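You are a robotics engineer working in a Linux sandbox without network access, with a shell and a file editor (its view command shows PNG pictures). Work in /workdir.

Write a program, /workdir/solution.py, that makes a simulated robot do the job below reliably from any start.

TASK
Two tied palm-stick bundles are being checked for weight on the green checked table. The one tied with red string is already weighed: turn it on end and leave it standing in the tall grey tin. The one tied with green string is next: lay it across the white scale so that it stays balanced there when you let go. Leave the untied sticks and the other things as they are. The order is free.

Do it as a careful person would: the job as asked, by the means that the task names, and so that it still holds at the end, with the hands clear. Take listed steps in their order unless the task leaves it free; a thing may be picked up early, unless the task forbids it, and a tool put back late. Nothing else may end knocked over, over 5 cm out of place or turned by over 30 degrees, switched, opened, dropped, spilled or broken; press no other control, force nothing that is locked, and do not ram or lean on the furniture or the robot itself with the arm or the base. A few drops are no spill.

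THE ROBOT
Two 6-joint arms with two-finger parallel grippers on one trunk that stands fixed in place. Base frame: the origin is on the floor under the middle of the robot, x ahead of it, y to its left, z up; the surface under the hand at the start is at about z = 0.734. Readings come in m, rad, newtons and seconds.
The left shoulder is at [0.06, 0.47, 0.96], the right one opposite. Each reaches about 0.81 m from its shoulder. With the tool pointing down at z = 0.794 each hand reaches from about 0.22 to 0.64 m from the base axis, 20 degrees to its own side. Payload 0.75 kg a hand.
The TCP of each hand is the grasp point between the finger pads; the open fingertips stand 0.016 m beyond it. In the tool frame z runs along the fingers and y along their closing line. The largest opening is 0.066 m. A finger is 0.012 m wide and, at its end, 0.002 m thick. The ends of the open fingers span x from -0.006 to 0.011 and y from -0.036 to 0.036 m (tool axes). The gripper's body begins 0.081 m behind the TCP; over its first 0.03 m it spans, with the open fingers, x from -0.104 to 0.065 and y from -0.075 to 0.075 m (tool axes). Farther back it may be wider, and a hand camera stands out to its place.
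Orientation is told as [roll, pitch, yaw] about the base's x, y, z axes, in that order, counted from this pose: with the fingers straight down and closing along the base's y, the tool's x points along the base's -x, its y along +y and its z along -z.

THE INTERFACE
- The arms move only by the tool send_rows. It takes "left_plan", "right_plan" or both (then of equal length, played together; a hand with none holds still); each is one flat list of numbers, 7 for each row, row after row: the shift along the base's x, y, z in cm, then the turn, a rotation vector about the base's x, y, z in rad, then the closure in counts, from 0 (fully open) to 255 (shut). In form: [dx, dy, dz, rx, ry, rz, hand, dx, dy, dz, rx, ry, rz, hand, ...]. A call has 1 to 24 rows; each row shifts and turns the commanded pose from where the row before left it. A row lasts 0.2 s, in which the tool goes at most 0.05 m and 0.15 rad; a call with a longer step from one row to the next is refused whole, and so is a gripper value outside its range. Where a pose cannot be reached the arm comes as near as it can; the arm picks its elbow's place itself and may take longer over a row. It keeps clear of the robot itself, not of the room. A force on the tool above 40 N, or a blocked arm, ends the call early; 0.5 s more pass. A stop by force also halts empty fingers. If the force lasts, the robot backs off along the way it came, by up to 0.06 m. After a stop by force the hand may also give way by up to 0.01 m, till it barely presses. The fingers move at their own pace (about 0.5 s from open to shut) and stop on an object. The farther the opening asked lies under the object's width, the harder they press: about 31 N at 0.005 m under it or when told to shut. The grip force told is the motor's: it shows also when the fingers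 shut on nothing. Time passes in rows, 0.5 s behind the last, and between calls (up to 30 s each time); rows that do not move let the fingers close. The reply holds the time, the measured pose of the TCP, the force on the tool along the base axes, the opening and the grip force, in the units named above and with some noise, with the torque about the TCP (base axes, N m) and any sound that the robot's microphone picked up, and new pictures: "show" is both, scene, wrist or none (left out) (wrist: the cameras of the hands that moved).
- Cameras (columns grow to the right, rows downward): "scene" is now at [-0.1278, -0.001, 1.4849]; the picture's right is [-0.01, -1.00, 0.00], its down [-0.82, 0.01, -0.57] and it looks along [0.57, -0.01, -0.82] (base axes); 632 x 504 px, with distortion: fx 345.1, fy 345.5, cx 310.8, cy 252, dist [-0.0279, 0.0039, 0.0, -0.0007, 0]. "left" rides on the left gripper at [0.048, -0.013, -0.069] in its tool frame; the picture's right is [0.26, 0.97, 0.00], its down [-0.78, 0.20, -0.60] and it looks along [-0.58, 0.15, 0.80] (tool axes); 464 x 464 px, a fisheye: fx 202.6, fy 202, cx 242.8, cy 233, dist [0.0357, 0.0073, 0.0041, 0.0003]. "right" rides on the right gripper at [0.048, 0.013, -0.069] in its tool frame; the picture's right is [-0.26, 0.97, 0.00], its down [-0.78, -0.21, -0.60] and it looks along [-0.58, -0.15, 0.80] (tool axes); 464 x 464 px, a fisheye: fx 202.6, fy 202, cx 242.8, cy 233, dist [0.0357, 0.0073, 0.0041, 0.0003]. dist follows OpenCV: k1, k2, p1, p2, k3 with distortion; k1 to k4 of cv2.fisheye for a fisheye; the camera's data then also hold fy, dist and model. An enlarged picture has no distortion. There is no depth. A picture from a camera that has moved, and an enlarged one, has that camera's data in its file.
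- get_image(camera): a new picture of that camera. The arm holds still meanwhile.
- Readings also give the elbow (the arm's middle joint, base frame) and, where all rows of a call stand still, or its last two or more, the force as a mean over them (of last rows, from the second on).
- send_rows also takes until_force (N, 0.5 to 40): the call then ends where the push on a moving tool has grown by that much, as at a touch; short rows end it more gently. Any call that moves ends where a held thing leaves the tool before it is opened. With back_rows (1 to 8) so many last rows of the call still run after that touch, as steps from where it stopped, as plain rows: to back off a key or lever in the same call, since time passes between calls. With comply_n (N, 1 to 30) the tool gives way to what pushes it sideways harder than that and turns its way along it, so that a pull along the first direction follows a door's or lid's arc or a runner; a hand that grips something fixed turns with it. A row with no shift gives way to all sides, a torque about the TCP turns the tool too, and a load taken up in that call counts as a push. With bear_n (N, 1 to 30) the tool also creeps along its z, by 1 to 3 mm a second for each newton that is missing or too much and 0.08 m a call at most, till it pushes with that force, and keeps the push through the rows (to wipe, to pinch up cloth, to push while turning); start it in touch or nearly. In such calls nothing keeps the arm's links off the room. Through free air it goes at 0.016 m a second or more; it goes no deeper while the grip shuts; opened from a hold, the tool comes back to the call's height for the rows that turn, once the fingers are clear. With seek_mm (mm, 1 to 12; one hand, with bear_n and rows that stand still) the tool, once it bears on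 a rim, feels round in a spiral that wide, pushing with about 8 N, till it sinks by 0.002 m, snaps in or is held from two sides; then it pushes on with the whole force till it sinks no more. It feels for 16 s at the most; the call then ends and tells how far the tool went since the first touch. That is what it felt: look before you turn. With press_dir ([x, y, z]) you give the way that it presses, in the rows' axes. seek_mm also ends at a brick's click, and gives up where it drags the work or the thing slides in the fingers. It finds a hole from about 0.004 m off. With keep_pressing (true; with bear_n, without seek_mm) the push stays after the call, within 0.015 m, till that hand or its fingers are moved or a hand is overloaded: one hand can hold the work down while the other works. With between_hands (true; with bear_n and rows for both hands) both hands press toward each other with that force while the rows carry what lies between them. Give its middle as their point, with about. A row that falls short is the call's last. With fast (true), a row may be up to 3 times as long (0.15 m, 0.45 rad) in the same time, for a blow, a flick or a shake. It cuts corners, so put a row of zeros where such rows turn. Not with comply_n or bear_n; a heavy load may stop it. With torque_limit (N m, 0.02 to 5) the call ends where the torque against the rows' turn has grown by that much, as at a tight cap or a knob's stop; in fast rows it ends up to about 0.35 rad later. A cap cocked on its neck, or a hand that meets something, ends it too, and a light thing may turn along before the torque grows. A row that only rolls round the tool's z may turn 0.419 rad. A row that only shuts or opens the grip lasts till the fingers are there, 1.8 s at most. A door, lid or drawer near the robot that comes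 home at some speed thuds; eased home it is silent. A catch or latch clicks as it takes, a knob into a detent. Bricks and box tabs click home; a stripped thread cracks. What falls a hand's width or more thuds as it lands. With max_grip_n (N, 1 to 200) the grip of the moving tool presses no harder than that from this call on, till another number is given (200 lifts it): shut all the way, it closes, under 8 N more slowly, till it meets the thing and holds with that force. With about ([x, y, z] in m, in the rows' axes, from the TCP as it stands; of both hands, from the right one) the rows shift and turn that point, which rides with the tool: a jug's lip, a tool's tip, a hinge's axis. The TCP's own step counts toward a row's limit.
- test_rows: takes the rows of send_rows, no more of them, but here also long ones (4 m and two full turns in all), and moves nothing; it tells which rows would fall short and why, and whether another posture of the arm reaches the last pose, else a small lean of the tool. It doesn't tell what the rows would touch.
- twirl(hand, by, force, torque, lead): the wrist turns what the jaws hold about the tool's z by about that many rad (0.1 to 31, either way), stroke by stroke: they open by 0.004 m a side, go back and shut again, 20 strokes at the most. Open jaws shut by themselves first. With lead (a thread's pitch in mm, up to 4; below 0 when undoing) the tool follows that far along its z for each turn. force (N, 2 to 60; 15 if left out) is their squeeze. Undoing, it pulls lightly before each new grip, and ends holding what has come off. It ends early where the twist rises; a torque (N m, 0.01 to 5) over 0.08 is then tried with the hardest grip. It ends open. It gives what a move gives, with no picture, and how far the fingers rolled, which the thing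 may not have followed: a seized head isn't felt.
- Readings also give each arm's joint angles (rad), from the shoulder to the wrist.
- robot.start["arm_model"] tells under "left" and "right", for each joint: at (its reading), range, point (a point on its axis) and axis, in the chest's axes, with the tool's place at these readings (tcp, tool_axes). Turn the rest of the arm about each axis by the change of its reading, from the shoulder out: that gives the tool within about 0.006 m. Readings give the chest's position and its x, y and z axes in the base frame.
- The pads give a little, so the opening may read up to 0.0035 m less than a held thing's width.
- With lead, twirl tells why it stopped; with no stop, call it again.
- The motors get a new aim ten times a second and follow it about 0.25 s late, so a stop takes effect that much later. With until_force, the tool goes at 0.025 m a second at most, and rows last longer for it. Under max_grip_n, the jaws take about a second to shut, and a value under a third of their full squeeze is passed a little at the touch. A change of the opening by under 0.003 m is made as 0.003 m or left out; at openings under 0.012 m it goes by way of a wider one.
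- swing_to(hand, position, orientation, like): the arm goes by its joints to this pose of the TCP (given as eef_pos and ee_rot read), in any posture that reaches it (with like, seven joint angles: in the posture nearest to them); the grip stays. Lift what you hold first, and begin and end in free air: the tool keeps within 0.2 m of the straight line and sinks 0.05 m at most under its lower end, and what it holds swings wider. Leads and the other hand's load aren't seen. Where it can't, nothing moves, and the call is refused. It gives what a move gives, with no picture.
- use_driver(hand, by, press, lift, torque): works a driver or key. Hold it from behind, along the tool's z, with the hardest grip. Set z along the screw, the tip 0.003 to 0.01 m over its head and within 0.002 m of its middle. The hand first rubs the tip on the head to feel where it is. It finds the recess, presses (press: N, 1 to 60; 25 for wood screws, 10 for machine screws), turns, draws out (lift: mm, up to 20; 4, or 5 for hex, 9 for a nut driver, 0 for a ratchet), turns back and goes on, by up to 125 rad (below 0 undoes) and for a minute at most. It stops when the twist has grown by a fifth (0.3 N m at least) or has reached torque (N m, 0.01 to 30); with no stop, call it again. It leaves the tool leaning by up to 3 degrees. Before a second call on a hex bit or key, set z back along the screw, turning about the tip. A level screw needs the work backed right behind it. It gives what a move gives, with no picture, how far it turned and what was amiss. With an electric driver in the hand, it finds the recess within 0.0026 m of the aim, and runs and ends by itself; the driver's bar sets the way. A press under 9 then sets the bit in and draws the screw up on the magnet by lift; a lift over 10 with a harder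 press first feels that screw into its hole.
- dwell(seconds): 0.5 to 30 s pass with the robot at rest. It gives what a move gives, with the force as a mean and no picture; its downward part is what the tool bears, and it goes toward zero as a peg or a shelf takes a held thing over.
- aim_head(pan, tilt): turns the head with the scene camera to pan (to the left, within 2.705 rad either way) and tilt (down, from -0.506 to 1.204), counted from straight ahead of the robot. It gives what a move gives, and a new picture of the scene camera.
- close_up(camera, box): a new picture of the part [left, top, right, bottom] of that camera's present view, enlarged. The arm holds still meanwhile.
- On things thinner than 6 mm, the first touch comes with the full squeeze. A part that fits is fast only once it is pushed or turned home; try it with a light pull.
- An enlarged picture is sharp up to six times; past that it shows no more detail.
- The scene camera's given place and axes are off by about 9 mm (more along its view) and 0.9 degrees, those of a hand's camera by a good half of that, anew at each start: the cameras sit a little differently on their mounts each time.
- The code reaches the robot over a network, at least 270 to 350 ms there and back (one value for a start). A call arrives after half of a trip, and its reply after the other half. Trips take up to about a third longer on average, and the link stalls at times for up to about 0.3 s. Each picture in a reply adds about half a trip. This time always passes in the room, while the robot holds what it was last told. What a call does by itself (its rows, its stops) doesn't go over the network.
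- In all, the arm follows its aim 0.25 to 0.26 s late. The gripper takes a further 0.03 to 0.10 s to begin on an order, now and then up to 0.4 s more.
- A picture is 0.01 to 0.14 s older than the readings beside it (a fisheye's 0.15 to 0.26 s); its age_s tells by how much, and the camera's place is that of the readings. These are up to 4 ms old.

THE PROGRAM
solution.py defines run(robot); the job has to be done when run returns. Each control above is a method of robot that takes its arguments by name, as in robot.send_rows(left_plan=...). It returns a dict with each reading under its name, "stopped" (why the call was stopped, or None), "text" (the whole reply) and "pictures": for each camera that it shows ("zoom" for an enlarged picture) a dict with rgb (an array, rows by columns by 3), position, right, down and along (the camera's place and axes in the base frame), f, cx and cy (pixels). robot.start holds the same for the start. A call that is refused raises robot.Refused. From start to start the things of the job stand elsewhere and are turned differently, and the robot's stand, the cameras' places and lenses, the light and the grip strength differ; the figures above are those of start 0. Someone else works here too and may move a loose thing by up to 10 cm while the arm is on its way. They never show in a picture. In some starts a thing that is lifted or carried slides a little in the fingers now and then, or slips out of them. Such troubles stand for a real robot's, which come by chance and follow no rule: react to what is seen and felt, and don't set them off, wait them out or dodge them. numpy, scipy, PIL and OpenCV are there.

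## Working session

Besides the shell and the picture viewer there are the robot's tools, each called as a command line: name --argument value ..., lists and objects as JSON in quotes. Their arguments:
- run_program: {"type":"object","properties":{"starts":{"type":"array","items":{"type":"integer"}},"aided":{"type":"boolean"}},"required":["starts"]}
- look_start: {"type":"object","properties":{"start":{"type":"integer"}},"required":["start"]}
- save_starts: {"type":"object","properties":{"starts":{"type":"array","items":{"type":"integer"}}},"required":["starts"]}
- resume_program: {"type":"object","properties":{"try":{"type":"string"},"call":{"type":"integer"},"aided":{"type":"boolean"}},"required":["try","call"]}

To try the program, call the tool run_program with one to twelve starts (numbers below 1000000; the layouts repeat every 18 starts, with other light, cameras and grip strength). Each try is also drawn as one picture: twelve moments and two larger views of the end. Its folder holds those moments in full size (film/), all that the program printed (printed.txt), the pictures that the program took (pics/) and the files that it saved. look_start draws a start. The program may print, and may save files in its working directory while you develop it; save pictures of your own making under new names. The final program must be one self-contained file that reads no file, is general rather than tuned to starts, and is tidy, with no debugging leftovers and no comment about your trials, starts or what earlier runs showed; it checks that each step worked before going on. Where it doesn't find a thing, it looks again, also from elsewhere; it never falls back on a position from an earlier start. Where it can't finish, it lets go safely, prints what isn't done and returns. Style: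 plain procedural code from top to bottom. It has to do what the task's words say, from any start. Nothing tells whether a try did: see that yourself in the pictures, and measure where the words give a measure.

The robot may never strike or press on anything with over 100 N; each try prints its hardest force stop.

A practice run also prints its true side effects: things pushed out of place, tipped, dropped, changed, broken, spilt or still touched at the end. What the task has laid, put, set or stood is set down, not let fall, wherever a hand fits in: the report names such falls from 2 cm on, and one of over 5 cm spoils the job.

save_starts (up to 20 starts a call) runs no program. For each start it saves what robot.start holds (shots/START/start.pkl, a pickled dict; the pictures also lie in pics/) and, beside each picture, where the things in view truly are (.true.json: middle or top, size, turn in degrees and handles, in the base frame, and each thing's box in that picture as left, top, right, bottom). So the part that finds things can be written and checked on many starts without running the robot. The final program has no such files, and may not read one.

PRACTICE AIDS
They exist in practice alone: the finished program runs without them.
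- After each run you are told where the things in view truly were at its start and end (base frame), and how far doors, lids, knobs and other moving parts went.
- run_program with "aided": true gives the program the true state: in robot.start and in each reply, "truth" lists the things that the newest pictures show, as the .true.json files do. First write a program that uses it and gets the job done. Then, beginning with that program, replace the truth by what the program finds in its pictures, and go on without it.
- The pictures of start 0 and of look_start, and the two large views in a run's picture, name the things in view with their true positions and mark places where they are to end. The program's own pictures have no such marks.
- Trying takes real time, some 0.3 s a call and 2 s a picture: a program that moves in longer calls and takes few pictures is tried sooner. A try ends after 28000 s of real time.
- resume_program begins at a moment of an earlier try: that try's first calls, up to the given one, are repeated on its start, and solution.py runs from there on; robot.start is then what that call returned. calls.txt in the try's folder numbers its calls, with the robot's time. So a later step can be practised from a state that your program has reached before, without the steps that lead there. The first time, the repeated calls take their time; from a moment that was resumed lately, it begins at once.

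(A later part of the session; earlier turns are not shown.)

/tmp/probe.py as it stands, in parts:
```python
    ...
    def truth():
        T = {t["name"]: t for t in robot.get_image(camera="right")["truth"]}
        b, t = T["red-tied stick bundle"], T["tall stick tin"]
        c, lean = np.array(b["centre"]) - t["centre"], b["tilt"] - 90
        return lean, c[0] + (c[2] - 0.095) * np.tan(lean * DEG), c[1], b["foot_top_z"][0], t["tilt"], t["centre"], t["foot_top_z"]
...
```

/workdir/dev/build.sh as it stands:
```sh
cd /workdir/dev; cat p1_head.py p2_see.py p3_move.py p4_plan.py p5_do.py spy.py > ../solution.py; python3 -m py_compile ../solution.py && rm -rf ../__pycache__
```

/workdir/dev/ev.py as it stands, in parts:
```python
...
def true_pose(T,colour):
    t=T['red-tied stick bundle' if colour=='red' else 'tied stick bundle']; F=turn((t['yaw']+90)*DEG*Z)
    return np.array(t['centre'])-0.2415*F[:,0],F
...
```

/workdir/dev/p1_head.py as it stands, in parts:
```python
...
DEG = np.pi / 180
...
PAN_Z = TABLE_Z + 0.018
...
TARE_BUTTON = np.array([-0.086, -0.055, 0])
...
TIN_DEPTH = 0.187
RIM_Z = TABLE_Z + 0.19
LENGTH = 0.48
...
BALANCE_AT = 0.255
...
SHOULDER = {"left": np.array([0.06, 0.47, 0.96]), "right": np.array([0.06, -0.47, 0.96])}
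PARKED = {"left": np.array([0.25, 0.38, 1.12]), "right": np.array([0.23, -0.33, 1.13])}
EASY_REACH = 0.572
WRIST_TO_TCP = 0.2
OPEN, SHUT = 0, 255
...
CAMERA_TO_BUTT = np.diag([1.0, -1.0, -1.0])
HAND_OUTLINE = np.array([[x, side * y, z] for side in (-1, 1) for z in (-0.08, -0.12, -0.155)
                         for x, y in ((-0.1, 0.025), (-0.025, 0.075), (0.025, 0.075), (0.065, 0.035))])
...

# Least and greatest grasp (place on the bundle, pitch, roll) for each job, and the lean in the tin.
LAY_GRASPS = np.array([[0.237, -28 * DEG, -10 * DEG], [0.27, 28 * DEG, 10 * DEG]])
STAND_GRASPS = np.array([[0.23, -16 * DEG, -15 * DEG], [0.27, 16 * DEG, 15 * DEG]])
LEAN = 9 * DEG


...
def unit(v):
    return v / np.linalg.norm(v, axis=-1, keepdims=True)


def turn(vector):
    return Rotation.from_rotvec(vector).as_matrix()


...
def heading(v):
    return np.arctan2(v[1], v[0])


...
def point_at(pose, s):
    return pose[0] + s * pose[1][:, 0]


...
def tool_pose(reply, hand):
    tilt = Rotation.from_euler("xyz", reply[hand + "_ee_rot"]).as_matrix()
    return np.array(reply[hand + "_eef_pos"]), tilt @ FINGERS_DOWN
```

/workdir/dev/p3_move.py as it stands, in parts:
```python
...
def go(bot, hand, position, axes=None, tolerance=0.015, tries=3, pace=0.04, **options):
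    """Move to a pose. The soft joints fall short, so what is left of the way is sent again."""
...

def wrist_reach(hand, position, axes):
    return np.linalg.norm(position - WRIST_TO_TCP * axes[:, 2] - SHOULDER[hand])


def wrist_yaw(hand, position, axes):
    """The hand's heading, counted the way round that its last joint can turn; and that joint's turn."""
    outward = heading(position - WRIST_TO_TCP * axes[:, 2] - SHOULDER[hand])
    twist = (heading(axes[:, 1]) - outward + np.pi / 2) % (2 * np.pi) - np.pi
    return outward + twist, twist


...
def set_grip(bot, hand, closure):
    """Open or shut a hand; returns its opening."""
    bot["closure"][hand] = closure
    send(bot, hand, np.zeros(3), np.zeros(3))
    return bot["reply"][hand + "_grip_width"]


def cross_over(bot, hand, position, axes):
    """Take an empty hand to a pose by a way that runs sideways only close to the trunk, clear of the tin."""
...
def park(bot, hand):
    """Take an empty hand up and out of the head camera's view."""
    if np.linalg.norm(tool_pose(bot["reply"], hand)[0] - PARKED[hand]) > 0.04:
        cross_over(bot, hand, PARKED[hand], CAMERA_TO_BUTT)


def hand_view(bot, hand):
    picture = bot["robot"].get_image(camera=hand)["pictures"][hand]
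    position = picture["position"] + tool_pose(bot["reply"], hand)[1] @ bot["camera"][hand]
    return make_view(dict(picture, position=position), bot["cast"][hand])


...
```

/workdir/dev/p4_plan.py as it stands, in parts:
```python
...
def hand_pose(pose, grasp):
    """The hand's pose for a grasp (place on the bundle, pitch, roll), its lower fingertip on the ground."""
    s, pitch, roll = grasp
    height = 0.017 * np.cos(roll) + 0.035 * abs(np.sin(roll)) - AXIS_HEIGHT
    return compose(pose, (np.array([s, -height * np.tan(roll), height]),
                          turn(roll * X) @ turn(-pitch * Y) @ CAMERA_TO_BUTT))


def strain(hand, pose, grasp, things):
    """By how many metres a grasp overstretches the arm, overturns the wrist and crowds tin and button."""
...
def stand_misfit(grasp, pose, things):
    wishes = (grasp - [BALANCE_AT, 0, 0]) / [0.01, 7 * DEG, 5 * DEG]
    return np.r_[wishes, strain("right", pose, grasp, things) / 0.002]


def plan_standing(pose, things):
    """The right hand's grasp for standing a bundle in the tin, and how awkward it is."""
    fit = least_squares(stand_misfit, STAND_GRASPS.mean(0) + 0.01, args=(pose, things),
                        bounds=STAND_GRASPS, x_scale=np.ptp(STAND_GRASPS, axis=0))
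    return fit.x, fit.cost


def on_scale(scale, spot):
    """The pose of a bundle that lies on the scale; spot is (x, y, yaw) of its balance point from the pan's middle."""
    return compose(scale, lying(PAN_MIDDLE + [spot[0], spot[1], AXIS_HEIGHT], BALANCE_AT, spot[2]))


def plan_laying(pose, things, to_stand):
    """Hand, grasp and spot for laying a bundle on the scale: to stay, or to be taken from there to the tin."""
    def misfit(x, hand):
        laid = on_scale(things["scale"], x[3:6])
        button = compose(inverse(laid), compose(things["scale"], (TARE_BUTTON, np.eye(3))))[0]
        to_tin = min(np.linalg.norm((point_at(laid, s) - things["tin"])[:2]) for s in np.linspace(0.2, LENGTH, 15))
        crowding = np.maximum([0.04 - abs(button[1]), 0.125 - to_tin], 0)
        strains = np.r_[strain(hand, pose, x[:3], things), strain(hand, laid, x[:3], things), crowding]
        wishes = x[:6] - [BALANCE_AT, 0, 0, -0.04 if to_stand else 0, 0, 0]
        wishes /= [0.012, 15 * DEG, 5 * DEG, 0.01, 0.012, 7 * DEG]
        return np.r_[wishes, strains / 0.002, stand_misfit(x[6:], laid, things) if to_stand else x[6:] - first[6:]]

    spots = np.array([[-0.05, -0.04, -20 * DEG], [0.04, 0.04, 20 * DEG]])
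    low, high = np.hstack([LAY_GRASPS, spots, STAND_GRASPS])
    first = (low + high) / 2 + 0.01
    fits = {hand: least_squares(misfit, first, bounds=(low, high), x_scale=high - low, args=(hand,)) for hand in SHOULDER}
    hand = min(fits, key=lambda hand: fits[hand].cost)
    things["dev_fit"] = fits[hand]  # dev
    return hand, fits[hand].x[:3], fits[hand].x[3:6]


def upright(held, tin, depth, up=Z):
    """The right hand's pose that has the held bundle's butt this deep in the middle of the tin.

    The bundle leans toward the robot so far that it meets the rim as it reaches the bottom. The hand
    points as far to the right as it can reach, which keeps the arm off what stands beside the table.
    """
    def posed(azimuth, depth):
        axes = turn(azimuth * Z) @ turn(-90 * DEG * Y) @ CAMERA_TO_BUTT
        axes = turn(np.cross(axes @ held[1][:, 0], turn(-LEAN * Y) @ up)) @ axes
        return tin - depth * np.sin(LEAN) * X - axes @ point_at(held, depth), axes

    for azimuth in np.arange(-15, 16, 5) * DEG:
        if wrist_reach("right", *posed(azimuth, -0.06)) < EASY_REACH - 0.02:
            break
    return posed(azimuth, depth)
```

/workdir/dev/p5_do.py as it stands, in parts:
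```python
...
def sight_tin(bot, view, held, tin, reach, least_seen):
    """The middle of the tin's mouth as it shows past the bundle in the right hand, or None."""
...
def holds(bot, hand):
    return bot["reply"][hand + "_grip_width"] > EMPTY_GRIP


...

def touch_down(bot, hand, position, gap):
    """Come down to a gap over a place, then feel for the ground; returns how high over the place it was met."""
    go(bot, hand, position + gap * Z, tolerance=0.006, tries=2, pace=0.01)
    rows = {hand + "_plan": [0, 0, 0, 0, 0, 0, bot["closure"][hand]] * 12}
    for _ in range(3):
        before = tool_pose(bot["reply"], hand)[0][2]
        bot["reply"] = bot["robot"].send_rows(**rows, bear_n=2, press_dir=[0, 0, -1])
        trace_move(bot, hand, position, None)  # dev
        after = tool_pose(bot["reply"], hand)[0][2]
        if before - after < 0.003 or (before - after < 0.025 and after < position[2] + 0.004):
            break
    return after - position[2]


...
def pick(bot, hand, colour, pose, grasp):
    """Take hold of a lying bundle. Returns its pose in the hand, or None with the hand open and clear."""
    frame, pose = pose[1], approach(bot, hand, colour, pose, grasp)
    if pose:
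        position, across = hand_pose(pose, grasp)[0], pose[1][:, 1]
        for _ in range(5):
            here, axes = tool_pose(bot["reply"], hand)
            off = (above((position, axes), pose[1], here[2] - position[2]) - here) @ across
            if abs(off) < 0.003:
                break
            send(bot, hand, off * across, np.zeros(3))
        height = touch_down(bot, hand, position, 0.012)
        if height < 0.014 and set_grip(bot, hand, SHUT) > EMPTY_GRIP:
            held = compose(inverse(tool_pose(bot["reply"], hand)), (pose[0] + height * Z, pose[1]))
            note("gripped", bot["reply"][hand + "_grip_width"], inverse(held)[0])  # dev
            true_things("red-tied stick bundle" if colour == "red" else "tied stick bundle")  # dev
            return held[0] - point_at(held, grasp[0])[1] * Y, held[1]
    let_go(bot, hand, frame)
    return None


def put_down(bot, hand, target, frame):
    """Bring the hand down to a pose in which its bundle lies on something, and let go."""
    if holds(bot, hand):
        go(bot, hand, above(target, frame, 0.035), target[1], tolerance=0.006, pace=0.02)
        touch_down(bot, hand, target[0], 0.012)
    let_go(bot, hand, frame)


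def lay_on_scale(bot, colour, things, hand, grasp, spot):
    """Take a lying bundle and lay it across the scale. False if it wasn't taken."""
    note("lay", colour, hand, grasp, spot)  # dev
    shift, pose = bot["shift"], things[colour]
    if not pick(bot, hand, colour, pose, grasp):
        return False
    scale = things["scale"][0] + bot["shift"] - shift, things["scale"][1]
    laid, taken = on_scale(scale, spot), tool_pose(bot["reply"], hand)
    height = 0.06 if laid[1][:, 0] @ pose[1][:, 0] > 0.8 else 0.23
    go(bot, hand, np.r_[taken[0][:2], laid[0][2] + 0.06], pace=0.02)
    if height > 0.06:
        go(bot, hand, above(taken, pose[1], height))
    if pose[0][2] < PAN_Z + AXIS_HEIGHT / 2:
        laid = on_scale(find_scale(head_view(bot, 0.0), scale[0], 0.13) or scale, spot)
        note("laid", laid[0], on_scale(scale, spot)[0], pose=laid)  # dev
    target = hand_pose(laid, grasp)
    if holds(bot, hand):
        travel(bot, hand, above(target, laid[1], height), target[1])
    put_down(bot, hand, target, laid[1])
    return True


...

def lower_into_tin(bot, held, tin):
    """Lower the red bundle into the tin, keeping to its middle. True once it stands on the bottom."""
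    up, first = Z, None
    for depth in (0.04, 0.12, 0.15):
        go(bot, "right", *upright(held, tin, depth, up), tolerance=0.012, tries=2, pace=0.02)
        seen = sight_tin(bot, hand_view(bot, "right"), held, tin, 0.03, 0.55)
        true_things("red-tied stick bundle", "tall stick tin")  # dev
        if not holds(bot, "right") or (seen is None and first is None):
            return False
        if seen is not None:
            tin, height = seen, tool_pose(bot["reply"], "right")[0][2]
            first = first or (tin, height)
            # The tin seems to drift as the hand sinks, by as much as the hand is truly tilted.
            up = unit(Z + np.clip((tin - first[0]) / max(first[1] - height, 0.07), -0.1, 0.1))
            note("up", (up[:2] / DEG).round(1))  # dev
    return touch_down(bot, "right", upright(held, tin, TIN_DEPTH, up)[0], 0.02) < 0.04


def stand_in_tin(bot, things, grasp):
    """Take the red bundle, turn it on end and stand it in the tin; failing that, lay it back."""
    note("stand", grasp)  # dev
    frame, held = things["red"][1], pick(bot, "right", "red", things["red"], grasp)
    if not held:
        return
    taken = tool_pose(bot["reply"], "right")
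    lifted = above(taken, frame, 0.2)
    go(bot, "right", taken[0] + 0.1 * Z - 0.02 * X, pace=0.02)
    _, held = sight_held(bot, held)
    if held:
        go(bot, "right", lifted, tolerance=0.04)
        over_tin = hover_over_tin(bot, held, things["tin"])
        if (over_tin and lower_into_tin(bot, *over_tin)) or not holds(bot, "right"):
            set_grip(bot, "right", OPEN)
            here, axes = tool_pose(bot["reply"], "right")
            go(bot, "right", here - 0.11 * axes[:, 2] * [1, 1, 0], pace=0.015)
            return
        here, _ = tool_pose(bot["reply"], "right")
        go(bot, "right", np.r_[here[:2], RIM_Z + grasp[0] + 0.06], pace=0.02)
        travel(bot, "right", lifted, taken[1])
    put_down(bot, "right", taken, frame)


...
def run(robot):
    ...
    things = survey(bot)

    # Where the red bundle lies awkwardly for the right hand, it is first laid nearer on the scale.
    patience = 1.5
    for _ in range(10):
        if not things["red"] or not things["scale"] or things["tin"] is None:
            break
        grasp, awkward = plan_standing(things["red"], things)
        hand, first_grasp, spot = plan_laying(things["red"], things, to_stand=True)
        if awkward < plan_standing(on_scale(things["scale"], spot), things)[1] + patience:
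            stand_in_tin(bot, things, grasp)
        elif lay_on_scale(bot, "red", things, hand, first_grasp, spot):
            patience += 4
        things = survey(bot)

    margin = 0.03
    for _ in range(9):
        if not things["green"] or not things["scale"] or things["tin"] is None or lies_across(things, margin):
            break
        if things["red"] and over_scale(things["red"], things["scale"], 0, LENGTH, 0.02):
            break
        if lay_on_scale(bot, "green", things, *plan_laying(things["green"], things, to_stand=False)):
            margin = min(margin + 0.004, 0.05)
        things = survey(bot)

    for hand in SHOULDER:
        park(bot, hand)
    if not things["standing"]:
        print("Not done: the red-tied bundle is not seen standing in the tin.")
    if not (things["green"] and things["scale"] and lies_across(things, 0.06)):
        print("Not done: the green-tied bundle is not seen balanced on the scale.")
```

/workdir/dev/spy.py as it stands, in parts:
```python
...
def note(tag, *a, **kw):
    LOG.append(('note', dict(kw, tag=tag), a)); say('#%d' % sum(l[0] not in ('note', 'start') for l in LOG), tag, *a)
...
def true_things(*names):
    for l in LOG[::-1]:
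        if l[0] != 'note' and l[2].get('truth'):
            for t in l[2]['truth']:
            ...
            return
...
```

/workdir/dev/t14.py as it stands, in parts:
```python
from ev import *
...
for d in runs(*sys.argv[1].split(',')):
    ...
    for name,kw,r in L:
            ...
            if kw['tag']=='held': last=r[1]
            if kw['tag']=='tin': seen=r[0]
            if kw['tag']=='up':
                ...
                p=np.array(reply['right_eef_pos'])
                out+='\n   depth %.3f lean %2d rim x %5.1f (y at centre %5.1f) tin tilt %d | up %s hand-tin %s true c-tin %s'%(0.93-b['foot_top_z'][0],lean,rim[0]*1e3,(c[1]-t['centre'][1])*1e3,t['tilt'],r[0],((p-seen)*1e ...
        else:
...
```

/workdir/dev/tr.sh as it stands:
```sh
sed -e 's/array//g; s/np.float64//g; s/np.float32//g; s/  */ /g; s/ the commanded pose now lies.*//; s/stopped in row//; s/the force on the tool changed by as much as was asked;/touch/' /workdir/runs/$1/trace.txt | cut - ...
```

View /workdir/runs/010_start2/film.png

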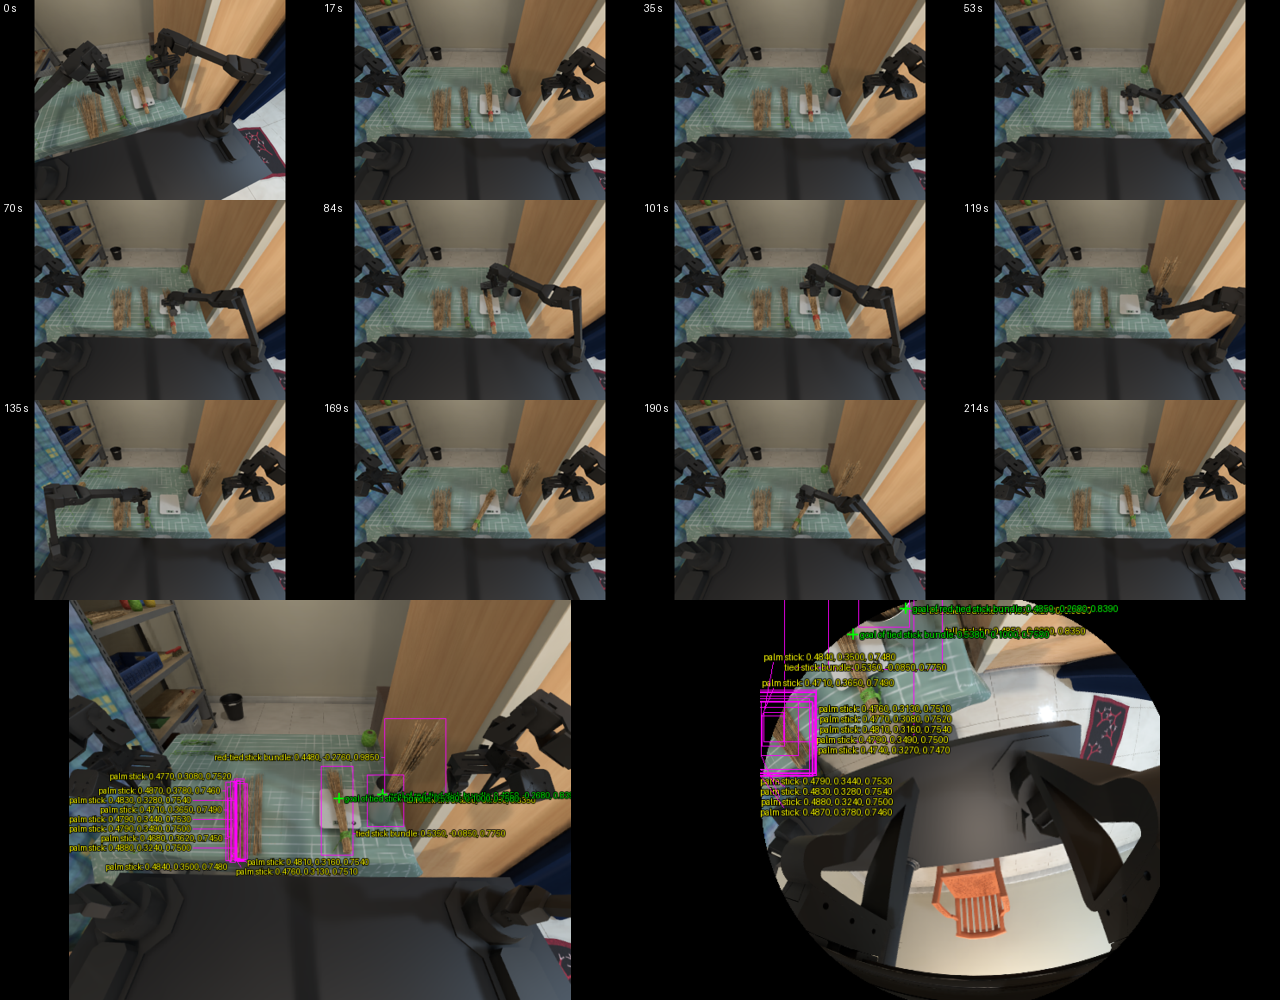

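```bash
cd /workdir/dev; python3 - <<'EOF'
s=open('p1_head.py').read()
s=s.replace('''PARKED = {"left": np.array([0.25, 0.38, 1.12]), "right": np.array([0.23, -0.33, 1.13])}''','''PARKED = {"left": np.array([0.25, 0.38, 1.1]), "right": np.array([0.24, -0.33, 1.1])}
PARKED_PITCH = 25 * DEG''')
s=s.replace('''# Least and greatest grasp (place on the bundle, pitch, roll) for each job, and the lean in the tin.''','''# Least and greatest grasp (place on the bundle, pitch, roll) for each job.''')
s=s.replace('''LEAN = 9 * DEG
''','''LAY_ROLL = 33 * DEG

# The tin is light: a bundle that falls across it tips it. So the bundle is let go leaning well
# toward the robot, with its shaft almost on the rim.
ENTRY_LEAN, FINAL_LEAN = 6 * DEG, 13 * DEG
SHAFT_OFFSET = 0.024
''')
open('p1_head.py','w').write(s)

s=open('p3_move.py').read()
s=s.replace('cross_over(bot, hand, PARKED[hand], CAMERA_TO_BUTT)','cross_over(bot, hand, PARKED[hand], turn(-PARKED_PITCH * Y) @ CAMERA_TO_BUTT)')
open('p3_move.py','w').write(s)

s=open('p4_plan.py').read()
i=s.index('def plan_laying')
s=s[:i]+'''def plan_laying(pose, things, to_stand):
    """How to lay a bundle on the scale: to stay, or to be taken from there to the tin.

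    Returns the hand, its grasp for taking, the spot, and its grasp for laying, which may be
    rolled farther to reach the spot.
    """
    def misfit(x, hand):
        taking, spot, laying = x[:3], x[3:6], x[[0, 1, 6]]
        laid = on_scale(things["scale"], spot)
        button = (things["scale"][0] + things["scale"][1] @ TARE_BUTTON - laid[0]) @ laid[1]
        to_tin = min(np.linalg.norm((point_at(laid, s) - things["tin"])[:2]) for s in np.linspace(0.2, LENGTH, 15))
        crowding = np.maximum([0.04 - abs(button[1]), 0.125 - to_tin], 0)
        strains = np.r_[strain(hand, pose, taking, things), strain(hand, laid, laying, things), crowding]
        wishes = x[:7] - [BALANCE_AT, 0, 0, -0.04 if to_stand else 0, 0, 0, taking[2]]
        wishes /= [0.012, 15 * DEG, 5 * DEG, 0.01, 0.01, 5 * DEG, (3 if to_stand else 12) * DEG]
        return np.r_[wishes, strains / 0.002, stand_misfit(x[7:], laid, things) if to_stand else x[7:] - first[7:]]

    spots_and_rolls = np.array([[-0.05, -0.04, -20 * DEG, -LAY_ROLL], [0.04, 0.04, 20 * DEG, LAY_ROLL]])
    low, high = np.hstack([LAY_GRASPS, spots_and_rolls, STAND_GRASPS])
    first = (low + high) / 2 + 0.01
    fits = {hand: least_squares(misfit, first, bounds=(low, high), x_scale=high - low, args=(hand,)) for hand in SHOULDER}
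    hand = min(fits, key=lambda hand: fits[hand].cost)
    things["dev_fit"] = fits  # dev
    x = fits[hand].x
    return hand, x[:3], x[3:6], x[[0, 1, 6]]


def upright(held, tin, depth, lean=ENTRY_LEAN, up=Z):
    """The right hand's pose that has the held bundle this deep in the tin, leaning toward the robot.

    The butt keeps to the tin's middle until the shaft comes close to the rim. The hand points as
    far to the right as it can reach, which keeps the arm off what stands beside the table.
    """
    def posed(azimuth, depth, lean):
        axes = turn(azimuth * Z) @ turn(-90 * DEG * Y) @ CAMERA_TO_BUTT
        axes = turn(np.cross(axes @ held[1][:, 0], turn(-lean * Y) @ up)) @ axes
        return tin - min(depth * np.sin(lean), SHAFT_OFFSET) * X - axes @ point_at(held, depth), axes

    for azimuth in np.arange(-15, 16, 5) * DEG:
        if wrist_reach("right", *posed(azimuth, -0.06, ENTRY_LEAN)) < EASY_REACH - 0.02:
            break
    return posed(azimuth, depth, lean)
'''
open('p4_plan.py','w').write(s)

s=open('p5_do.py').read()
s=s.replace('''def touch_down(bot, hand, position, gap):
    """Come down to a gap over a place, then feel for the ground; returns how high over the place it was met."""
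    go(bot, hand, position + gap * Z, tolerance=0.006, tries=2, pace=0.01)''','''def touch_down(bot, hand, position, axes=None, down=-Z, gap=0.012):
    """Come down to a gap over a place, then feel for the ground; returns how high over the place it was met."""
    go(bot, hand, position - gap * down, axes, tolerance=0.006, tries=2, pace=0.01)''')
s=s.replace('press_dir=[0, 0, -1])','press_dir=down.tolist())')
s=s.replace('touch_down(bot, hand, position, 0.012)','touch_down(bot, hand, position)').replace('touch_down(bot, hand, target[0], 0.012)','touch_down(bot, hand, target[0])')
s=s.replace('''def lay_on_scale(bot, colour, things, hand, grasp, spot):''','''def lay_on_scale(bot, colour, things, hand, taking, spot, laying):''')
s=s.replace('''note("lay", colour, hand, grasp, spot)''','''note("lay", colour, hand, taking, spot, laying[2])''')
s=s.replace('''    if not pick(bot, hand, colour, pose, grasp):
        return False''','''    if not pick(bot, hand, colour, pose, taking):
        return False''')
s=s.replace('''    target = hand_pose(laid, grasp)
    if holds''','''    target = hand_pose(laid, laying)
    if holds''')
i,j=s.index('def lower_into_tin'),s.index('def stand_in_tin')
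s=s[:i]+'''def lower_into_tin(bot, held, tin):
    """Lower the red bundle into the tin, looking on the way. True once it stands on the bottom."""
    up, first = Z, None
    for depth, lean in ((0.04, ENTRY_LEAN), (0.115, ENTRY_LEAN), (0.15, FINAL_LEAN)):
        go(bot, "right", *upright(held, tin, depth, lean, up), tolerance=0.012, tries=2, pace=0.02)
        seen = sight_tin(bot, hand_view(bot, "right"), held, tin, 0.03, 0.55)
        true_things("red-tied stick bundle", "tall stick tin")  # dev
        if not holds(bot, "right") or (seen is None and first is None):
            return False
        if seen is not None:
            # The tin seems to drift as the wrist sinks, by as much as the hand is truly tilted.
            tin, height = seen, wrist(*tool_pose(bot["reply"], "right"))[2]
            first = first or (tin, height)
            up = unit(Z + np.clip((tin - first[0]) / max(first[1] - height, 0.07), -0.15, 0.15))
            note("up", (up[:2] / DEG).round(1))  # dev
    position, axes = upright(held, tin, depth, lean, up)
    down = turn(-lean * Y) @ -Z
    return touch_down(bot, "right", position + (TIN_DEPTH - depth) * down, axes, down, 0.025) < 0.04


'''+s[j:]
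s=s.replace('''            set_grip(bot, "right", OPEN)
            here, axes = tool_pose(bot["reply"], "right")
            go(bot, "right", here - 0.11''','''            sight_tin(bot, hand_view(bot, "right"), held, things["tin"], 0.05, 0.55); note("up", "final"); true_things("red-tied stick bundle", "tall stick tin")  # dev
            set_grip(bot, "right", OPEN)
            here, axes = tool_pose(bot["reply"], "right")
            go(bot, "right", here - 0.11''')
s=s.replace('''        hand, first_grasp, spot = plan_laying(things["red"], things, to_stand=True)''','''        hand, taking, spot, laying = plan_laying(things["red"], things, to_stand=True)''')
s=s.replace('lay_on_scale(bot, "red", things, hand, first_grasp, spot)','lay_on_scale(bot, "red", things, hand, taking, spot, laying)')
s=s.replace('''    margin = 0.03
''','''    margin = 0.045
''').replace('margin = min(margin + 0.004, 0.05)','margin = min(margin + 0.003, 0.055)')
open('p5_do.py','w').write(s)

s=open('p3_move.py').read()
s=s.replace('''def wrist_reach(hand, position, axes):
    return np.linalg.norm(position - WRIST_TO_TCP * axes[:, 2] - SHOULDER[hand])''','''def wrist(position, axes):
    return position - WRIST_TO_TCP * axes[:, 2]


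def wrist_reach(hand, position, axes):
    return np.linalg.norm(wrist(position, axes) - SHOULDER[hand])''')
s=s.replace('heading(position - WRIST_TO_TCP * axes[:, 2] - SHOULDER[hand])','heading(wrist(position, axes) - SHOULDER[hand])')
open('p3_move.py','w').write(s)
EOF
cat > t13.py <<'EOF'
from ev import *
f=lambda g:'%.3f %3.0f %3.0f'%(g[0],g[1]/DEG,g[2]/DEG)
for s in (0,1,2,4,6,10,11,12,15):
    T=cam.truth(s); y0=T['bundle scale pan']['top'][1]; tin=np.array(T['tall stick tin']['centre']); tin[2]=RIM_Z
    th=dict(scale=(np.array([0.52,y0,PAN_Z]),np.eye(3)),tin=tin); out=f'{s:2d} {y0:5.2f}'
    for c in ('red','green'):
        b=true_pose(T,c); t0=time.time()
        h,g,sp,gl=plan_laying(b,th,c=='red'); laid=on_scale(th['scale'],sp); p,ax=hand_pose(laid,gl)
        out+=f' | {h[0]} {f(g)} lay {gl[2]/DEG:3.0f} d {wrist_reach(h,*hand_pose(b,g)):.3f} {wrist_reach(h,p,ax):.3f} spot {sp[0]:.3f} {sp[1]:.3f} {sp[2]/DEG:.0f} low {(p+HAND_OUTLINE@ax.T)[:,2].min()-PAN_Z:.3f}'
        if c=='red': g2,c2=plan_standing(laid,th); out+=f' then {f(g2)}'
        else: out+=' costs %.0f %.0f'%tuple(v.cost for v in th['dev_fit'].values())+' %.1fs'%(time.time()-t0)
    print(out)
EOF
python3 t13.py
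```

```text
 0 -0.05 | r 0.238  28   9 lay   9 d 0.573 0.505 spot -0.044 -0.004 0 low 0.042 then 0.251   7   4 | l 0.249  24  -4 lay -27 d 0.488 0.572 spot -0.004 0.005 -0 low 0.048 costs 4 2242 0.0s
 1 -0.10 | r 0.250  24   2 lay   2 d 0.572 0.506 spot -0.040 -0.000 0 low 0.050 then 0.255   0   0 | l 0.238  28  -5 lay -33 d 0.505 0.573 spot -0.011 0.014 -1 low 0.040 costs 8 1061 0.1s
 2 -0.10 | r 0.250  24   2 lay   2 d 0.572 0.506 spot -0.040 -0.000 0 low 0.050 then 0.255   0   0 | l 0.238  28  -5 lay -33 d 0.505 0.573 spot -0.011 0.014 -1 low 0.040 costs 8 1061 0.1s
 4  0.05 | l 0.238  28  -9 lay  -9 d 0.573 0.517 spot -0.050 -0.015 1 low 0.042 then 0.234  16  15 | l 0.252  14  -2 lay -10 d 0.471 0.572 spot -0.002 0.002 -0 low 0.071 costs 1 6074 0.0s
 6 -0.05 | r 0.238  28   9 lay   9 d 0.573 0.505 spot -0.044 -0.004 0 low 0.042 then 0.251   7   4 | l 0.249  24  -4 lay -27 d 0.541 0.572 spot -0.004 0.005 -0 low 0.048 costs 4 2283 0.1s
10 -0.10 | r 0.250  24   2 lay   2 d 0.572 0.506 spot -0.040 -0.000 0 low 0.050 then 0.255   0   0 | l 0.238  28  -5 lay -33 d 0.505 0.573 spot -0.011 0.014 -1 low 0.040 costs 8 1061 0.0s
11 -0.05 | r 0.238  28   9 lay   9 d 0.573 0.505 spot -0.044 -0.004 0 low 0.042 then 0.251   7   4 | l 0.249  24  -4 lay -27 d 0.485 0.572 spot -0.004 0.005 -0 low 0.048 costs 4 1813 0.0s
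12 -0.05 | r 0.238  28   9 lay   9 d 0.573 0.505 spot -0.044 -0.004 0 low 0.042 then 0.251   7   4 | l 0.249  24  -4 lay -27 d 0.488 0.572 spot -0.004 0.005 -0 low 0.048 costs 4 2242 0.1s
15 -0.10 | r 0.250  24   2 lay   2 d 0.572 0.506 spot -0.040 -0.000 0 low 0.050 then 0.255   0   0 | l 0.238  28  -5 lay -33 d 0.506 0.573 spot -0.011 0.014 -1 low 0.040 costs 8 360 0.1s
```

```bash
cd /workdir/dev; sh build.sh
```

```text
(no output)
```

run_program --starts '[4,2,0,11]' --aided true

```text
start 4: the program ran to its end; ended at 237 s after 146 calls; force stops 0; side effects: none; picture: runs/013_start4/film.png
truly, at the start (base frame, m): red-tied stick bundle middle [0.574, 0.05, 0.775], turned -90.0 degrees; tall stick tin middle [0.664, -0.153, 0.835], turned -66.0 degrees; tied stick bundle middle [0.526, 0.275, 0.759], turned -81.0 degrees; bundle scale pan top [0.538, 0.05, 0.758], turned -90.0 degrees; raffia tail middle [0.322, 0.199, 0.749]; raffia tail middle [0.328, 0.268, 0.743]; bundle scale tare button middle [0.434, -0.005, 0.759], slid to -0.0 (shut 0.0, open 0.002); raffia tail middle [0.418, 0.213, 0.748]
truly, at the end (base frame, m): red-tied stick bundle middle [0.622, -0.155, 0.984], turned -95.0 degrees; tall stick tin middle [0.664, -0.153, 0.835], turned -66.0 degrees; tied stick bundle middle [0.526, 0.061, 0.775], turned -96.0 degrees; bundle scale pan top [0.537, 0.05, 0.758], turned -90.0 degrees; palm stick middle [0.477, 0.458, 0.752], turned -81.0 degrees; palm stick middle [0.481, 0.466, 0.754], turned -80.0 degrees; palm stick middle [0.473, 0.445, 0.747], turned -81.0 degrees; palm stick middle [0.479, 0.494, 0.753], turned -77.0 degrees; palm stick middle [0.476, 0.463, 0.751], turned -82.0 degrees; palm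 stick middle [0.483, 0.478, 0.754], turned -77.0 degrees; palm stick middle [0.482, 0.456, 0.745], turned -82.0 degrees; palm stick middle [0.48, 0.464, 0.745], turned -80.0 degrees; palm stick middle [0.474, 0.477, 0.747], turned -78.0 degrees; palm stick middle [0.478, 0.499, 0.75], turned -95.0 degrees; palm stick middle [0.497, 0.458, 0.75], turned -83.0 degrees; palm stick middle [0.488, 0.474, 0.75], turned -81.0 degrees
truly, parts that move: bundle scale tare button slides from 0 (shut) to 2 (open) mm: -0 at the start, -0 to -0 on the way, -0 at the end

start 2: the program ran to its end; ended at 175 s after 114 calls; force stops 0; side effects: none; picture: runs/013_start2/film.png
truly, at the start (base frame, m): red-tied stick bundle middle [0.574, -0.1, 0.775], turned -90.0 degrees; tall stick tin middle [0.485, -0.268, 0.835], turned -29.0 degrees; tied stick bundle middle [0.526, 0.125, 0.759], turned -81.0 degrees; bundle scale pan top [0.538, -0.1, 0.758], turned -90.0 degrees; raffia tail middle [0.322, 0.049, 0.749]; raffia tail middle [0.328, 0.118, 0.743]; bundle scale tare button middle [0.434, -0.155, 0.759], slid to -0.0 (shut 0.0, open 0.002); raffia tail middle [0.418, 0.063, 0.748]; bundle scale middle [0.52, -0.1, 0.749], turned -90.0 degrees
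truly, at the end (base frame, m): red-tied stick bundle middle [0.434, -0.281, 0.979], turned -92.0 degrees; tall stick tin middle [0.48, -0.275, 0.835], turned -39.0 degrees; tied stick bundle middle [0.516, -0.08, 0.775], turned -97.0 degrees; bundle scale pan top [0.538, -0.1, 0.758], turned -90.0 degrees; palm stick middle [0.479, 0.344, 0.753], turned -77.0 degrees; palm stick middle [0.479, 0.349, 0.75], turned -95.0 degrees; palm stick middle [0.471, 0.365, 0.749], turned -72.0 degrees; palm stick middle [0.468, 0.362, 0.745], turned -76.0 degrees; palm stick middle [0.477, 0.308, 0.752], turned -81.0 degrees; palm stick middle [0.481, 0.316, 0.754], turned -80.0 degrees; palm stick middle [0.483, 0.328, 0.754], turned -77.0 degrees; palm stick middle [0.474, 0.327, 0.747], turned -78.0 degrees; palm stick middle [0.484, 0.35, 0.748], turned -75.0 degrees; palm stick middle [0.476, 0.313, 0.751], turned -82.0 degrees; palm stick middle [0.488, 0.324, 0.751], turned -81.0 degrees; palm stick middle [0.487, 0.378, 0.746], turned -72.0 degrees
truly, parts that move: bundle scale tare button slides from 0 (shut) to 2 (open) mm: -0 at the start, -0 to -0 on the way, -0 at the end

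start 0: the program ran to its end; ended at 181 s after 113 calls; force stops 0; side effects: none; picture: runs/013_start0/film.png
truly, at the start (base frame, m): red-tied stick bundle middle [0.574, -0.05, 0.775], turned -90.0 degrees; tall stick tin middle [0.464, -0.268, 0.836], turned -98.0 degrees; tied stick bundle middle [0.526, 0.175, 0.759], turned -81.0 degrees; bundle scale pan top [0.538, -0.05, 0.758], turned -90.0 degrees; raffia tail middle [0.322, 0.099, 0.749]; bundle scale tare button middle [0.434, -0.105, 0.759], slid to -0.0 (shut 0.0, open 0.002); raffia tail middle [0.328, 0.168, 0.743]; raffia tail middle [0.418, 0.113, 0.748]; bundle scale middle [0.52, -0.05, 0.749], turned -90.0 degrees
truly, at the end (base frame, m): red-tied stick bundle middle [0.415, -0.259, 0.978], turned -98.0 degrees; tall stick tin middle [0.464, -0.268, 0.836], turned -98.0 degrees; tied stick bundle middle [0.527, -0.033, 0.775], turned -87.0 degrees; bundle scale pan top [0.538, -0.049, 0.758], turned -90.0 degrees; palm stick middle [0.479, 0.394, 0.753], turned -77.0 degrees; palm stick middle [0.477, 0.358, 0.752], turned -81.0 degrees; palm stick middle [0.481, 0.366, 0.754], turned -80.0 degrees; palm stick middle [0.479, 0.399, 0.75], turned -95.0 degrees; palm stick middle [0.483, 0.378, 0.754], turned -77.0 degrees; palm stick middle [0.474, 0.377, 0.747], turned -78.0 degrees; palm stick middle [0.476, 0.363, 0.751], turned -82.0 degrees; palm stick middle [0.468, 0.412, 0.745], turned -76.0 degrees; palm stick middle [0.471, 0.415, 0.749], turned -72.0 degrees; palm stick middle [0.474, 0.345, 0.747], turned -81.0 degrees; palm stick middle [0.488, 0.374, 0.751], turned -81.0 degrees; palm stick middle [0.48, 0.364, 0.745], turned -80.0 degrees
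truly, parts that move: bundle scale tare button slides from 0 (shut) to 2 (open) mm: -0 at the start, -0 to -0 on the way, -0 at the end

start 11: the program ran to its end; ended at 183 s after 119 calls; force stops 0; side effects: none; picture: runs/013_start11/film.png
truly, at the start (base frame, m): red-tied stick bundle middle [0.574, -0.05, 0.775], turned -90.0 degrees; tall stick tin middle [0.693, -0.233, 0.835], turned 108.0 degrees; tied stick bundle middle [0.514, 0.151, 0.759], turned -93.0 degrees; bundle scale pan top [0.538, -0.05, 0.758], turned -90.0 degrees; raffia tail middle [0.3, 0.126, 0.745]; raffia tail middle [0.32, 0.187, 0.743]; raffia tail middle [0.395, 0.114, 0.748]; bundle scale tare button middle [0.434, -0.105, 0.759], slid to -0.0 (shut 0.0, open 0.002); bundle scale middle [0.52, -0.05, 0.749], turned -90.0 degrees
truly, at the end (base frame, m): red-tied stick bundle middle [0.645, -0.229, 0.978], turned -97.0 degrees; tall stick tin middle [0.693, -0.233, 0.835], turned 108.0 degrees; tied stick bundle middle [0.521, -0.024, 0.775], turned -91.0 degrees; bundle scale pan top [0.538, -0.05, 0.758], turned -90.0 degrees; palm stick middle [0.479, 0.394, 0.753], turned -77.0 degrees; palm stick middle [0.477, 0.358, 0.752], turned -81.0 degrees; palm stick middle [0.481, 0.366, 0.754], turned -80.0 degrees; palm stick middle [0.479, 0.399, 0.75], turned -95.0 degrees; palm stick middle [0.483, 0.378, 0.754], turned -77.0 degrees; palm stick middle [0.474, 0.377, 0.747], turned -78.0 degrees; palm stick middle [0.476, 0.363, 0.751], turned -82.0 degrees; palm stick middle [0.468, 0.412, 0.745], turned -76.0 degrees; palm stick middle [0.471, 0.415, 0.749], turned -72.0 degrees; palm stick middle [0.474, 0.345, 0.747], turned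 -81.0 degrees; palm stick middle [0.488, 0.374, 0.751], turned -81.0 degrees; palm stick middle [0.48, 0.364, 0.745], turned -80.0 degrees
truly, parts that move: bundle scale tare button slides from 0 (shut) to 2 (open) mm: -0 at the start, -0 to -0 on the way, -0 at the end
```

```bash
cd /workdir/dev; sed -i "s/up %s hand-tin %s true c-tin %s'%(/up %s hand-tin %s true c-tin %s tin %s'%(/; s/((c-t\['centre'\]-\[0,0,.095\])\*1e3).round())/((c-t['centre']-[0,0,.095])*1e3).round(),(t['centre'][:2],t['yaw']))/; s/if kw\['tag'\]=='tin': seen=r\[0\]/if kw['tag']=='tin' and r[0] is not None: seen=r[0]/" t14.py; python3 t14.py 013; cd ..; sh dev/tr.sh 013_start2 125 | awk '/stand /{n++} n>=1' | tail -n 62 | grep -v "TRUE tall\|drift"
```

```text
s/013_start0 s 0.263 pitch 3.9 yaw -1.1 END tilt 110 [-0.049  0.009  0.142] 
   depth 0.037 lean  7 rim x  -3.1 (y at centre  10.0) tin tilt 1 | up [0. 0.] hand-tin [-28.   3. 221.] true c-tin [-27.  10. 204.] tin ([0.464, -0.268], -98.0)
   depth 0.109 lean  7 rim x -11.5 (y at centre   8.0) tin tilt 1 | up [-1.1 -1.6] hand-tin [-27.   1. 147.] true c-tin [-27.   8. 132.] tin ([0.464, -0.268], -98.0)
   depth 0.143 lean 15 rim x -25.3 (y at centre   5.0) tin tilt 1 | up [-1.  -1.5] hand-tin [-50.  -2. 112.] true c-tin [-50.   5.  96.] tin ([0.464, -0.268], -98.0)
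   depth 0.184 lean 14 rim x -31.6 (y at centre   3.0) tin tilt 1 | up final hand-tin [-43.  -2.  69.] true c-tin [-45.   3.  55.] tin ([0.464, -0.268], -98.0)
/013_start11 s 0.258 pitch 4.9 yaw 0.6 END tilt 109 [-0.048  0.004  0.143] 
   depth 0.026 lean  4 rim x -12.1 (y at centre   1.0) tin tilt 0 | up [0. 0.] hand-tin [-29.  -0. 211.] true c-tin [-27.   1. 216.] tin ([0.693, -0.233], 108.0)
   depth 0.089 lean  4 rim x -16.4 (y at centre   3.0) tin tilt 0 | up [ 0.3 -0.5] hand-tin [-29.   1. 150.] true c-tin [-27.   3. 154.] tin ([0.693, -0.233], 108.0)
   depth 0.132 lean 10 rim x -26.8 (y at centre   0.0) tin tilt 0 | up [-0.4 -0.9] hand-tin [-46.  -1. 106.] true c-tin [-46.   0. 110.] tin ([0.693, -0.233], 108.0)
   depth 0.188 lean 11 rim x -28.6 (y at centre   1.0) tin tilt 0 | up final hand-tin [-37.  -1.  44.] true c-tin [-39.   1.  54.] tin ([0.693, -0.233], 108.0)
s/013_start2 s 0.259 pitch -1.0 yaw 0.2 END tilt 107 [-0.046 -0.006  0.144] 
   depth 0.019 lean  9 rim x  -9.3 (y at centre  27.0) tin tilt 0 | up [0. 0.] hand-tin [-30.  11. 228.] true c-tin [-44.  27. 224.] tin ([0.485, -0.268], -29.0)
   depth 0.092 lean  9 rim x -17.5 (y at centre  18.0) tin tilt 0 | up [ 2.2 -7.5] hand-tin [-32.   9. 158.] true c-tin [-41.  18. 151.] tin ([0.485, -0.268], -29.0)
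   depth 0.131 lean 11 rim x -28.4 (y at centre  -3.0) tin tilt 0 | up [ 2.5 -7.2] hand-tin [-44. -10. 117.] true c-tin [-50.  -3. 113.] tin ([0.485, -0.268], -29.0)
   depth 0.177 lean 11 rim x -27.1 (y at centre  -7.0) tin tilt 0 | up final hand-tin [-36.  -9.  70.] true c-tin [-40.  -7.  67.] tin ([0.485, -0.268], -29.0)
s/013_start4 s 0.253 pitch 16.7 yaw 0.1 END tilt 101 [-0.042 -0.002  0.149] 
   depth 0.020 lean  7 rim x -14.5 (y at centre  30.0) tin tilt 0 | up [0. 0.] hand-tin [-37.   8. 222.] true c-tin [-42.  30. 225.] tin ([0.664, -0.153], -66.0)
   depth 0.094 lean  7 rim x -17.7 (y at centre  23.0) tin tilt 0 | up [ 2.3 -6.5] hand-tin [-34.   8. 147.] true c-tin [-36.  23. 150.] tin ([0.664, -0.153], -66.0)
   depth 0.132 lean 10 rim x -29.7 (y at centre   1.0) tin tilt 0 | up [ 2.  -5.9] hand-tin [-49.  -9. 104.] true c-tin [-49.   1. 111.] tin ([0.664, -0.153], -66.0)
   depth 0.188 lean  9 rim x -28.4 (y at centre   0.0) tin tilt 0 | up final hand-tin [-36.  -9.  49.] true c-tin [-37.   0.  55.] tin ([0.664, -0.153], -66.0)
#68 tin [ 0.4673 -0.255 0.9217] 0.99
 #69 right t 107.9 to [ 0.44 -0.255 1.147] err [-1 2 0] [-0.1 -0. 0.6] F [0 1 4] w 0.0512 q [ 0.96 -0.01 2.04 -1.81 1.29 -1.0
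#70 tin [ 0.4701 -0.2645 0.9188] 0.99
 TRUE red-tied stick bundle [0.441, -0.241, 1.154] -102.0 99 [0.911, 1.397]
#70 up [0. 0.]
 #71 right t 109.9 to [ 0.443 -0.265 1.073] err [-2 -1 2] [-0.2 -0. -0.1] F [0 1 6] w 0.0512 q [ 0.94 0.1 2.17 -1.88 1.35 -0.
#72 tin [ 0.4729 -0.2741 0.9173] 0.99
 TRUE red-tied stick bundle [0.444, -0.25, 1.081] -101.0 99 [0.838, 1.323]
#72 up [ 2.2 -7.5]
 #73 right t 111.8 to [ 0.429 -0.288 1.036] err [ 2 -1 2] [-0.1 -0.2 -0.3] F [0 1 6] w 0.0512 q [ 0.92 0.17 2.3 -1.95 1.44 -0
#74 tin [ 0.4754 -0.2795 0.921 ] 0.96
 TRUE red-tied stick bundle [0.435, -0.271, 1.043] -100.0 101 [0.799, 1.286]
#74 up [ 2.5 -7.2]
 #75 right t 113.5 to [ 0.435 -0.293 1.024] err [ 0 0 -1] [ 0.2 -0.3 -0.1] F [0 3 6] w 0.0512 q [ 0.9 0.2 2.31 -1.98 1.45 -0.
 #76 right t 116.6 to [ 0.44 -0.293 1. ] err [-3 0 8] F [-1 -1 5] w 0.0512 q [ 0.89 0.26 2.31 -1.98 1.46 -0.36]
 #77 right t 119.8 to [ 0.44 -0.293 1. ] err [ 0 -1 -8] F [-4 -3 6] w 0.0512 q [ 0.88 0.3 2.31 -2. 1.47 -0.32]
#78 tin [ 0.4761 -0.2854 0.9224] 0.83
#78 up final
 TRUE red-tied stick bundle [0.445, -0.275, 0.997] -99.0 101 [0.753, 1.241]
 #80 right t 123.9 to [ 0.335 -0.265 0.993] err [ 4 3 -5] F [ 5 11 -10] w 0.066 q [ 1.24 0.28 2.4 -1.68 1.66 -0.32]
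 #81 right t 126.7 to [ 0.24 -0.33 1.1 ] err [-1 1 1] [-1. 0. -1.5] F [ 1 3 -8] w 0.066 q [ 1. -0.61 2.04 -0.38 1.49 -2.13]
#83 survey head s(([ 0.508, -0.102, 0.758]), 0) t[ 0.474 -0.2763 0.9252] rNone g(([0.282, 0.072, 0.757]), 9) sTrue [1.37 0.72
#83 balance [ 0.0083 0.214 -0.001 ]
#83 lay green left [ 0.2415 0.4887 -0.0852] [-0.0091 0.0117 -0.0185] -0.5759586531581287
 #84 left t 131.6 to [0.25 0.114 1.1 ] err [-1 2 -5] [ 0.8 0.4 -0.5] F [-3 13 -8] w 0.066 q [ 1.31 0.03 1.5 -0.48 1.5 -1.66]
 #85 left t 133.6 to [0.436 0.114 0.97 ] err [-1 2 -3] [0. 0.1 0.6] F [-12 14 -3] w 0.066 q [ 0.9 0.36 1.46 -0.45 1.04 -1.87]
#86 sight (([0.51 , 0.121, 0.757]), (12.4))
 #87 left t 135.5 to [0.466 0.125 0.87 ] err [ 1 -6 9] [-0.6 -0.7 -0.5] F [ 3 -5 6] w 0.066 q [ 0.85 0.53 1.51 -0.53 0.84 -1.
 #88 left t 136.5 to [0.466 0.125 0.87 ] err [ 1 -1 0] [-0.1 -0. 0. ] F [ 0 -2 4] w 0.066 q [ 0.85 0.54 1.52 -0.53 0.83 -1.74
#89 sight (([0.514, 0.123, 0.757]), (13.1))
 #90 left t 138.2 to [0.495 0.127 0.805] err [-4 5 -7] [ 0.5 0.8 -0. ] F [-13 12 4] w 0.066 q [ 0.8 0.71 1.49 -0.58 0.72 -1.7
 #91 left t 139.2 to [0.495 0.127 0.805] err [ 1 1 -2] [-0. 0.2 0.2] F [-12 14 2] w 0.066 q [ 0.8 0.71 1.46 -0.58 0.72 -1.7 ]
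#92 sight (([0.512, 0.122, 0.756]), (13.5))
 #93 left t 141.3 to [0.512 0.122 0.772] err [-2 -2 3] F [-14 12 5] w 0.066 q [ 0.79 0.81 1.38 -0.59 0.71 -1.7 ]
 #94 left t 144.5 to [0.512 0.122 0.76 ] err [-1 -2 -5] F [-17 12 13] w 0.066 q [ 0.79 0.85 1.37 -0.62 0.67 -1.66]
#95 gripped 0.0495 [ 0.2419 -0.002 0.0024]
 TRUE tied stick bundle [0.527, 0.123, 0.759] -81.0 0 [0.74, 0.778]
 #96 left t 148.0 to [0.513 0.12 0.835] err [ -4 4 -30] F [ -3 3 -10] w 0.0495 q [ 0.78 0.76 1.35 -0.52 0.81 -1.79]
 #97 left t 149.2 to [0.513 0.12 0.835] err [ 0 0 -1] F [ -4 3 -10] w 0.0495 q [ 0.78 0.73 1.3 -0.49 0.88 -1.84]
#99 laid [ 0.2529 -0.0735 0.775 ] [ 0.2529 -0.0735 0.775 ]
 #100 left t 153.0 to [ 0.471 -0.038 0.851] err [ 6 1 20] [-1.6 -0.6 1. ] F [-15 17 1] w 0.0492 q [ 0.9 0.74 1.26 -0.17 0.38 
 #101 left t 154.0 to [ 0.471 -0.038 0.851] err [ 1 -2 5] [-0.7 -0.4 0.3] F [-4 5 4] w 0.0492 q [ 0.91 0.77 1.26 -0.18 0.37 -
 #102 left t 155.2 to [ 0.481 -0.045 0.826] err [-3 1 -5] [ 0.5 0.5 -0.3] F [-14 17 3] w 0.0492 q [ 0.91 0.86 1.21 -0.16 0.36
 #103 left t 156.2 to [ 0.481 -0.045 0.826] err [-1 -1 -2] [ 0.1 -0.1 -0.2] F [-14 17 3] w 0.0492 q [ 0.9 0.86 1.2 -0.17 0.36
 #104 left t 157.8 to [ 0.495 -0.067 0.803] err [2 1 4] F [-18 23 3] w 0.0492 q [ 0.91 0.98 1.01 -0.16 0.41 -1.99]
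 #105 left t 161.0 to [ 0.495 -0.067 0.791] err [ 3 -2 -8] F [-17 21 8] w 0.0488 q [ 0.91 1.04 0.99 -0.17 0.37 -1.98]
 #107 left t 163.8 to [ 0.479 -0.042 0.832] err [ -2 4 -30] F [ 14 -20 -7] w 0.066 q [ 0.9 0.87 1.23 -0.17 0.32 -1.99]
 #108 left t 165.0 to [ 0.479 -0.042 0.832] err [ 1 1 -7] F [-3 3 -7] w 0.066 q [ 0.9 0.85 1.2 -0.14 0.39 -2.01]
 #109 left t 166.8 to [ 0.42 -0.042 0.98 ] err [ 5 -2 5] F [-1 4 -8] w 0.066 q [ 0.99 0.55 1.19 -0.18 0.7 -1.94]
 #110 left t 168.8 to [ 0.25 -0.045 1.1 ] err [ 4 -8 4] [ 0.3 -1. -0.1] F [ 1 2 -9] w 0.066 q [ 1.34 0.28 1.22 -0.41 1.03 -1.
 #111 left t 171.8 to [0.25 0.38 1.1 ] err [-5 1 30] [-3. -0.8 -0.2] F [ 5 -5 8] w 0.066 q [ 0.68 -0.75 2.02 -0.24 1.48 -2.48
 #112 left t 172.8 to [0.25 0.38 1.1 ] err [-2 3 3] [-0.2 -0.3 -0.1] F [1 1 8] w 0.066 q [ 0.7 -0.74 2.1 -0.28 1.44 -2.45]
#114 survey head s(([ 0.5 , -0.09 , 0.758]), 0) t[ 0.4663 -0.2643 0.924 ] rNone g(([ 0.25 , -0.049, 0.775]), -8) sTrue [1.13 
#114 balance [-0.0149 0.008 0.017 ]
#114 balance [-0.0149 0.008 0.017 ]
```

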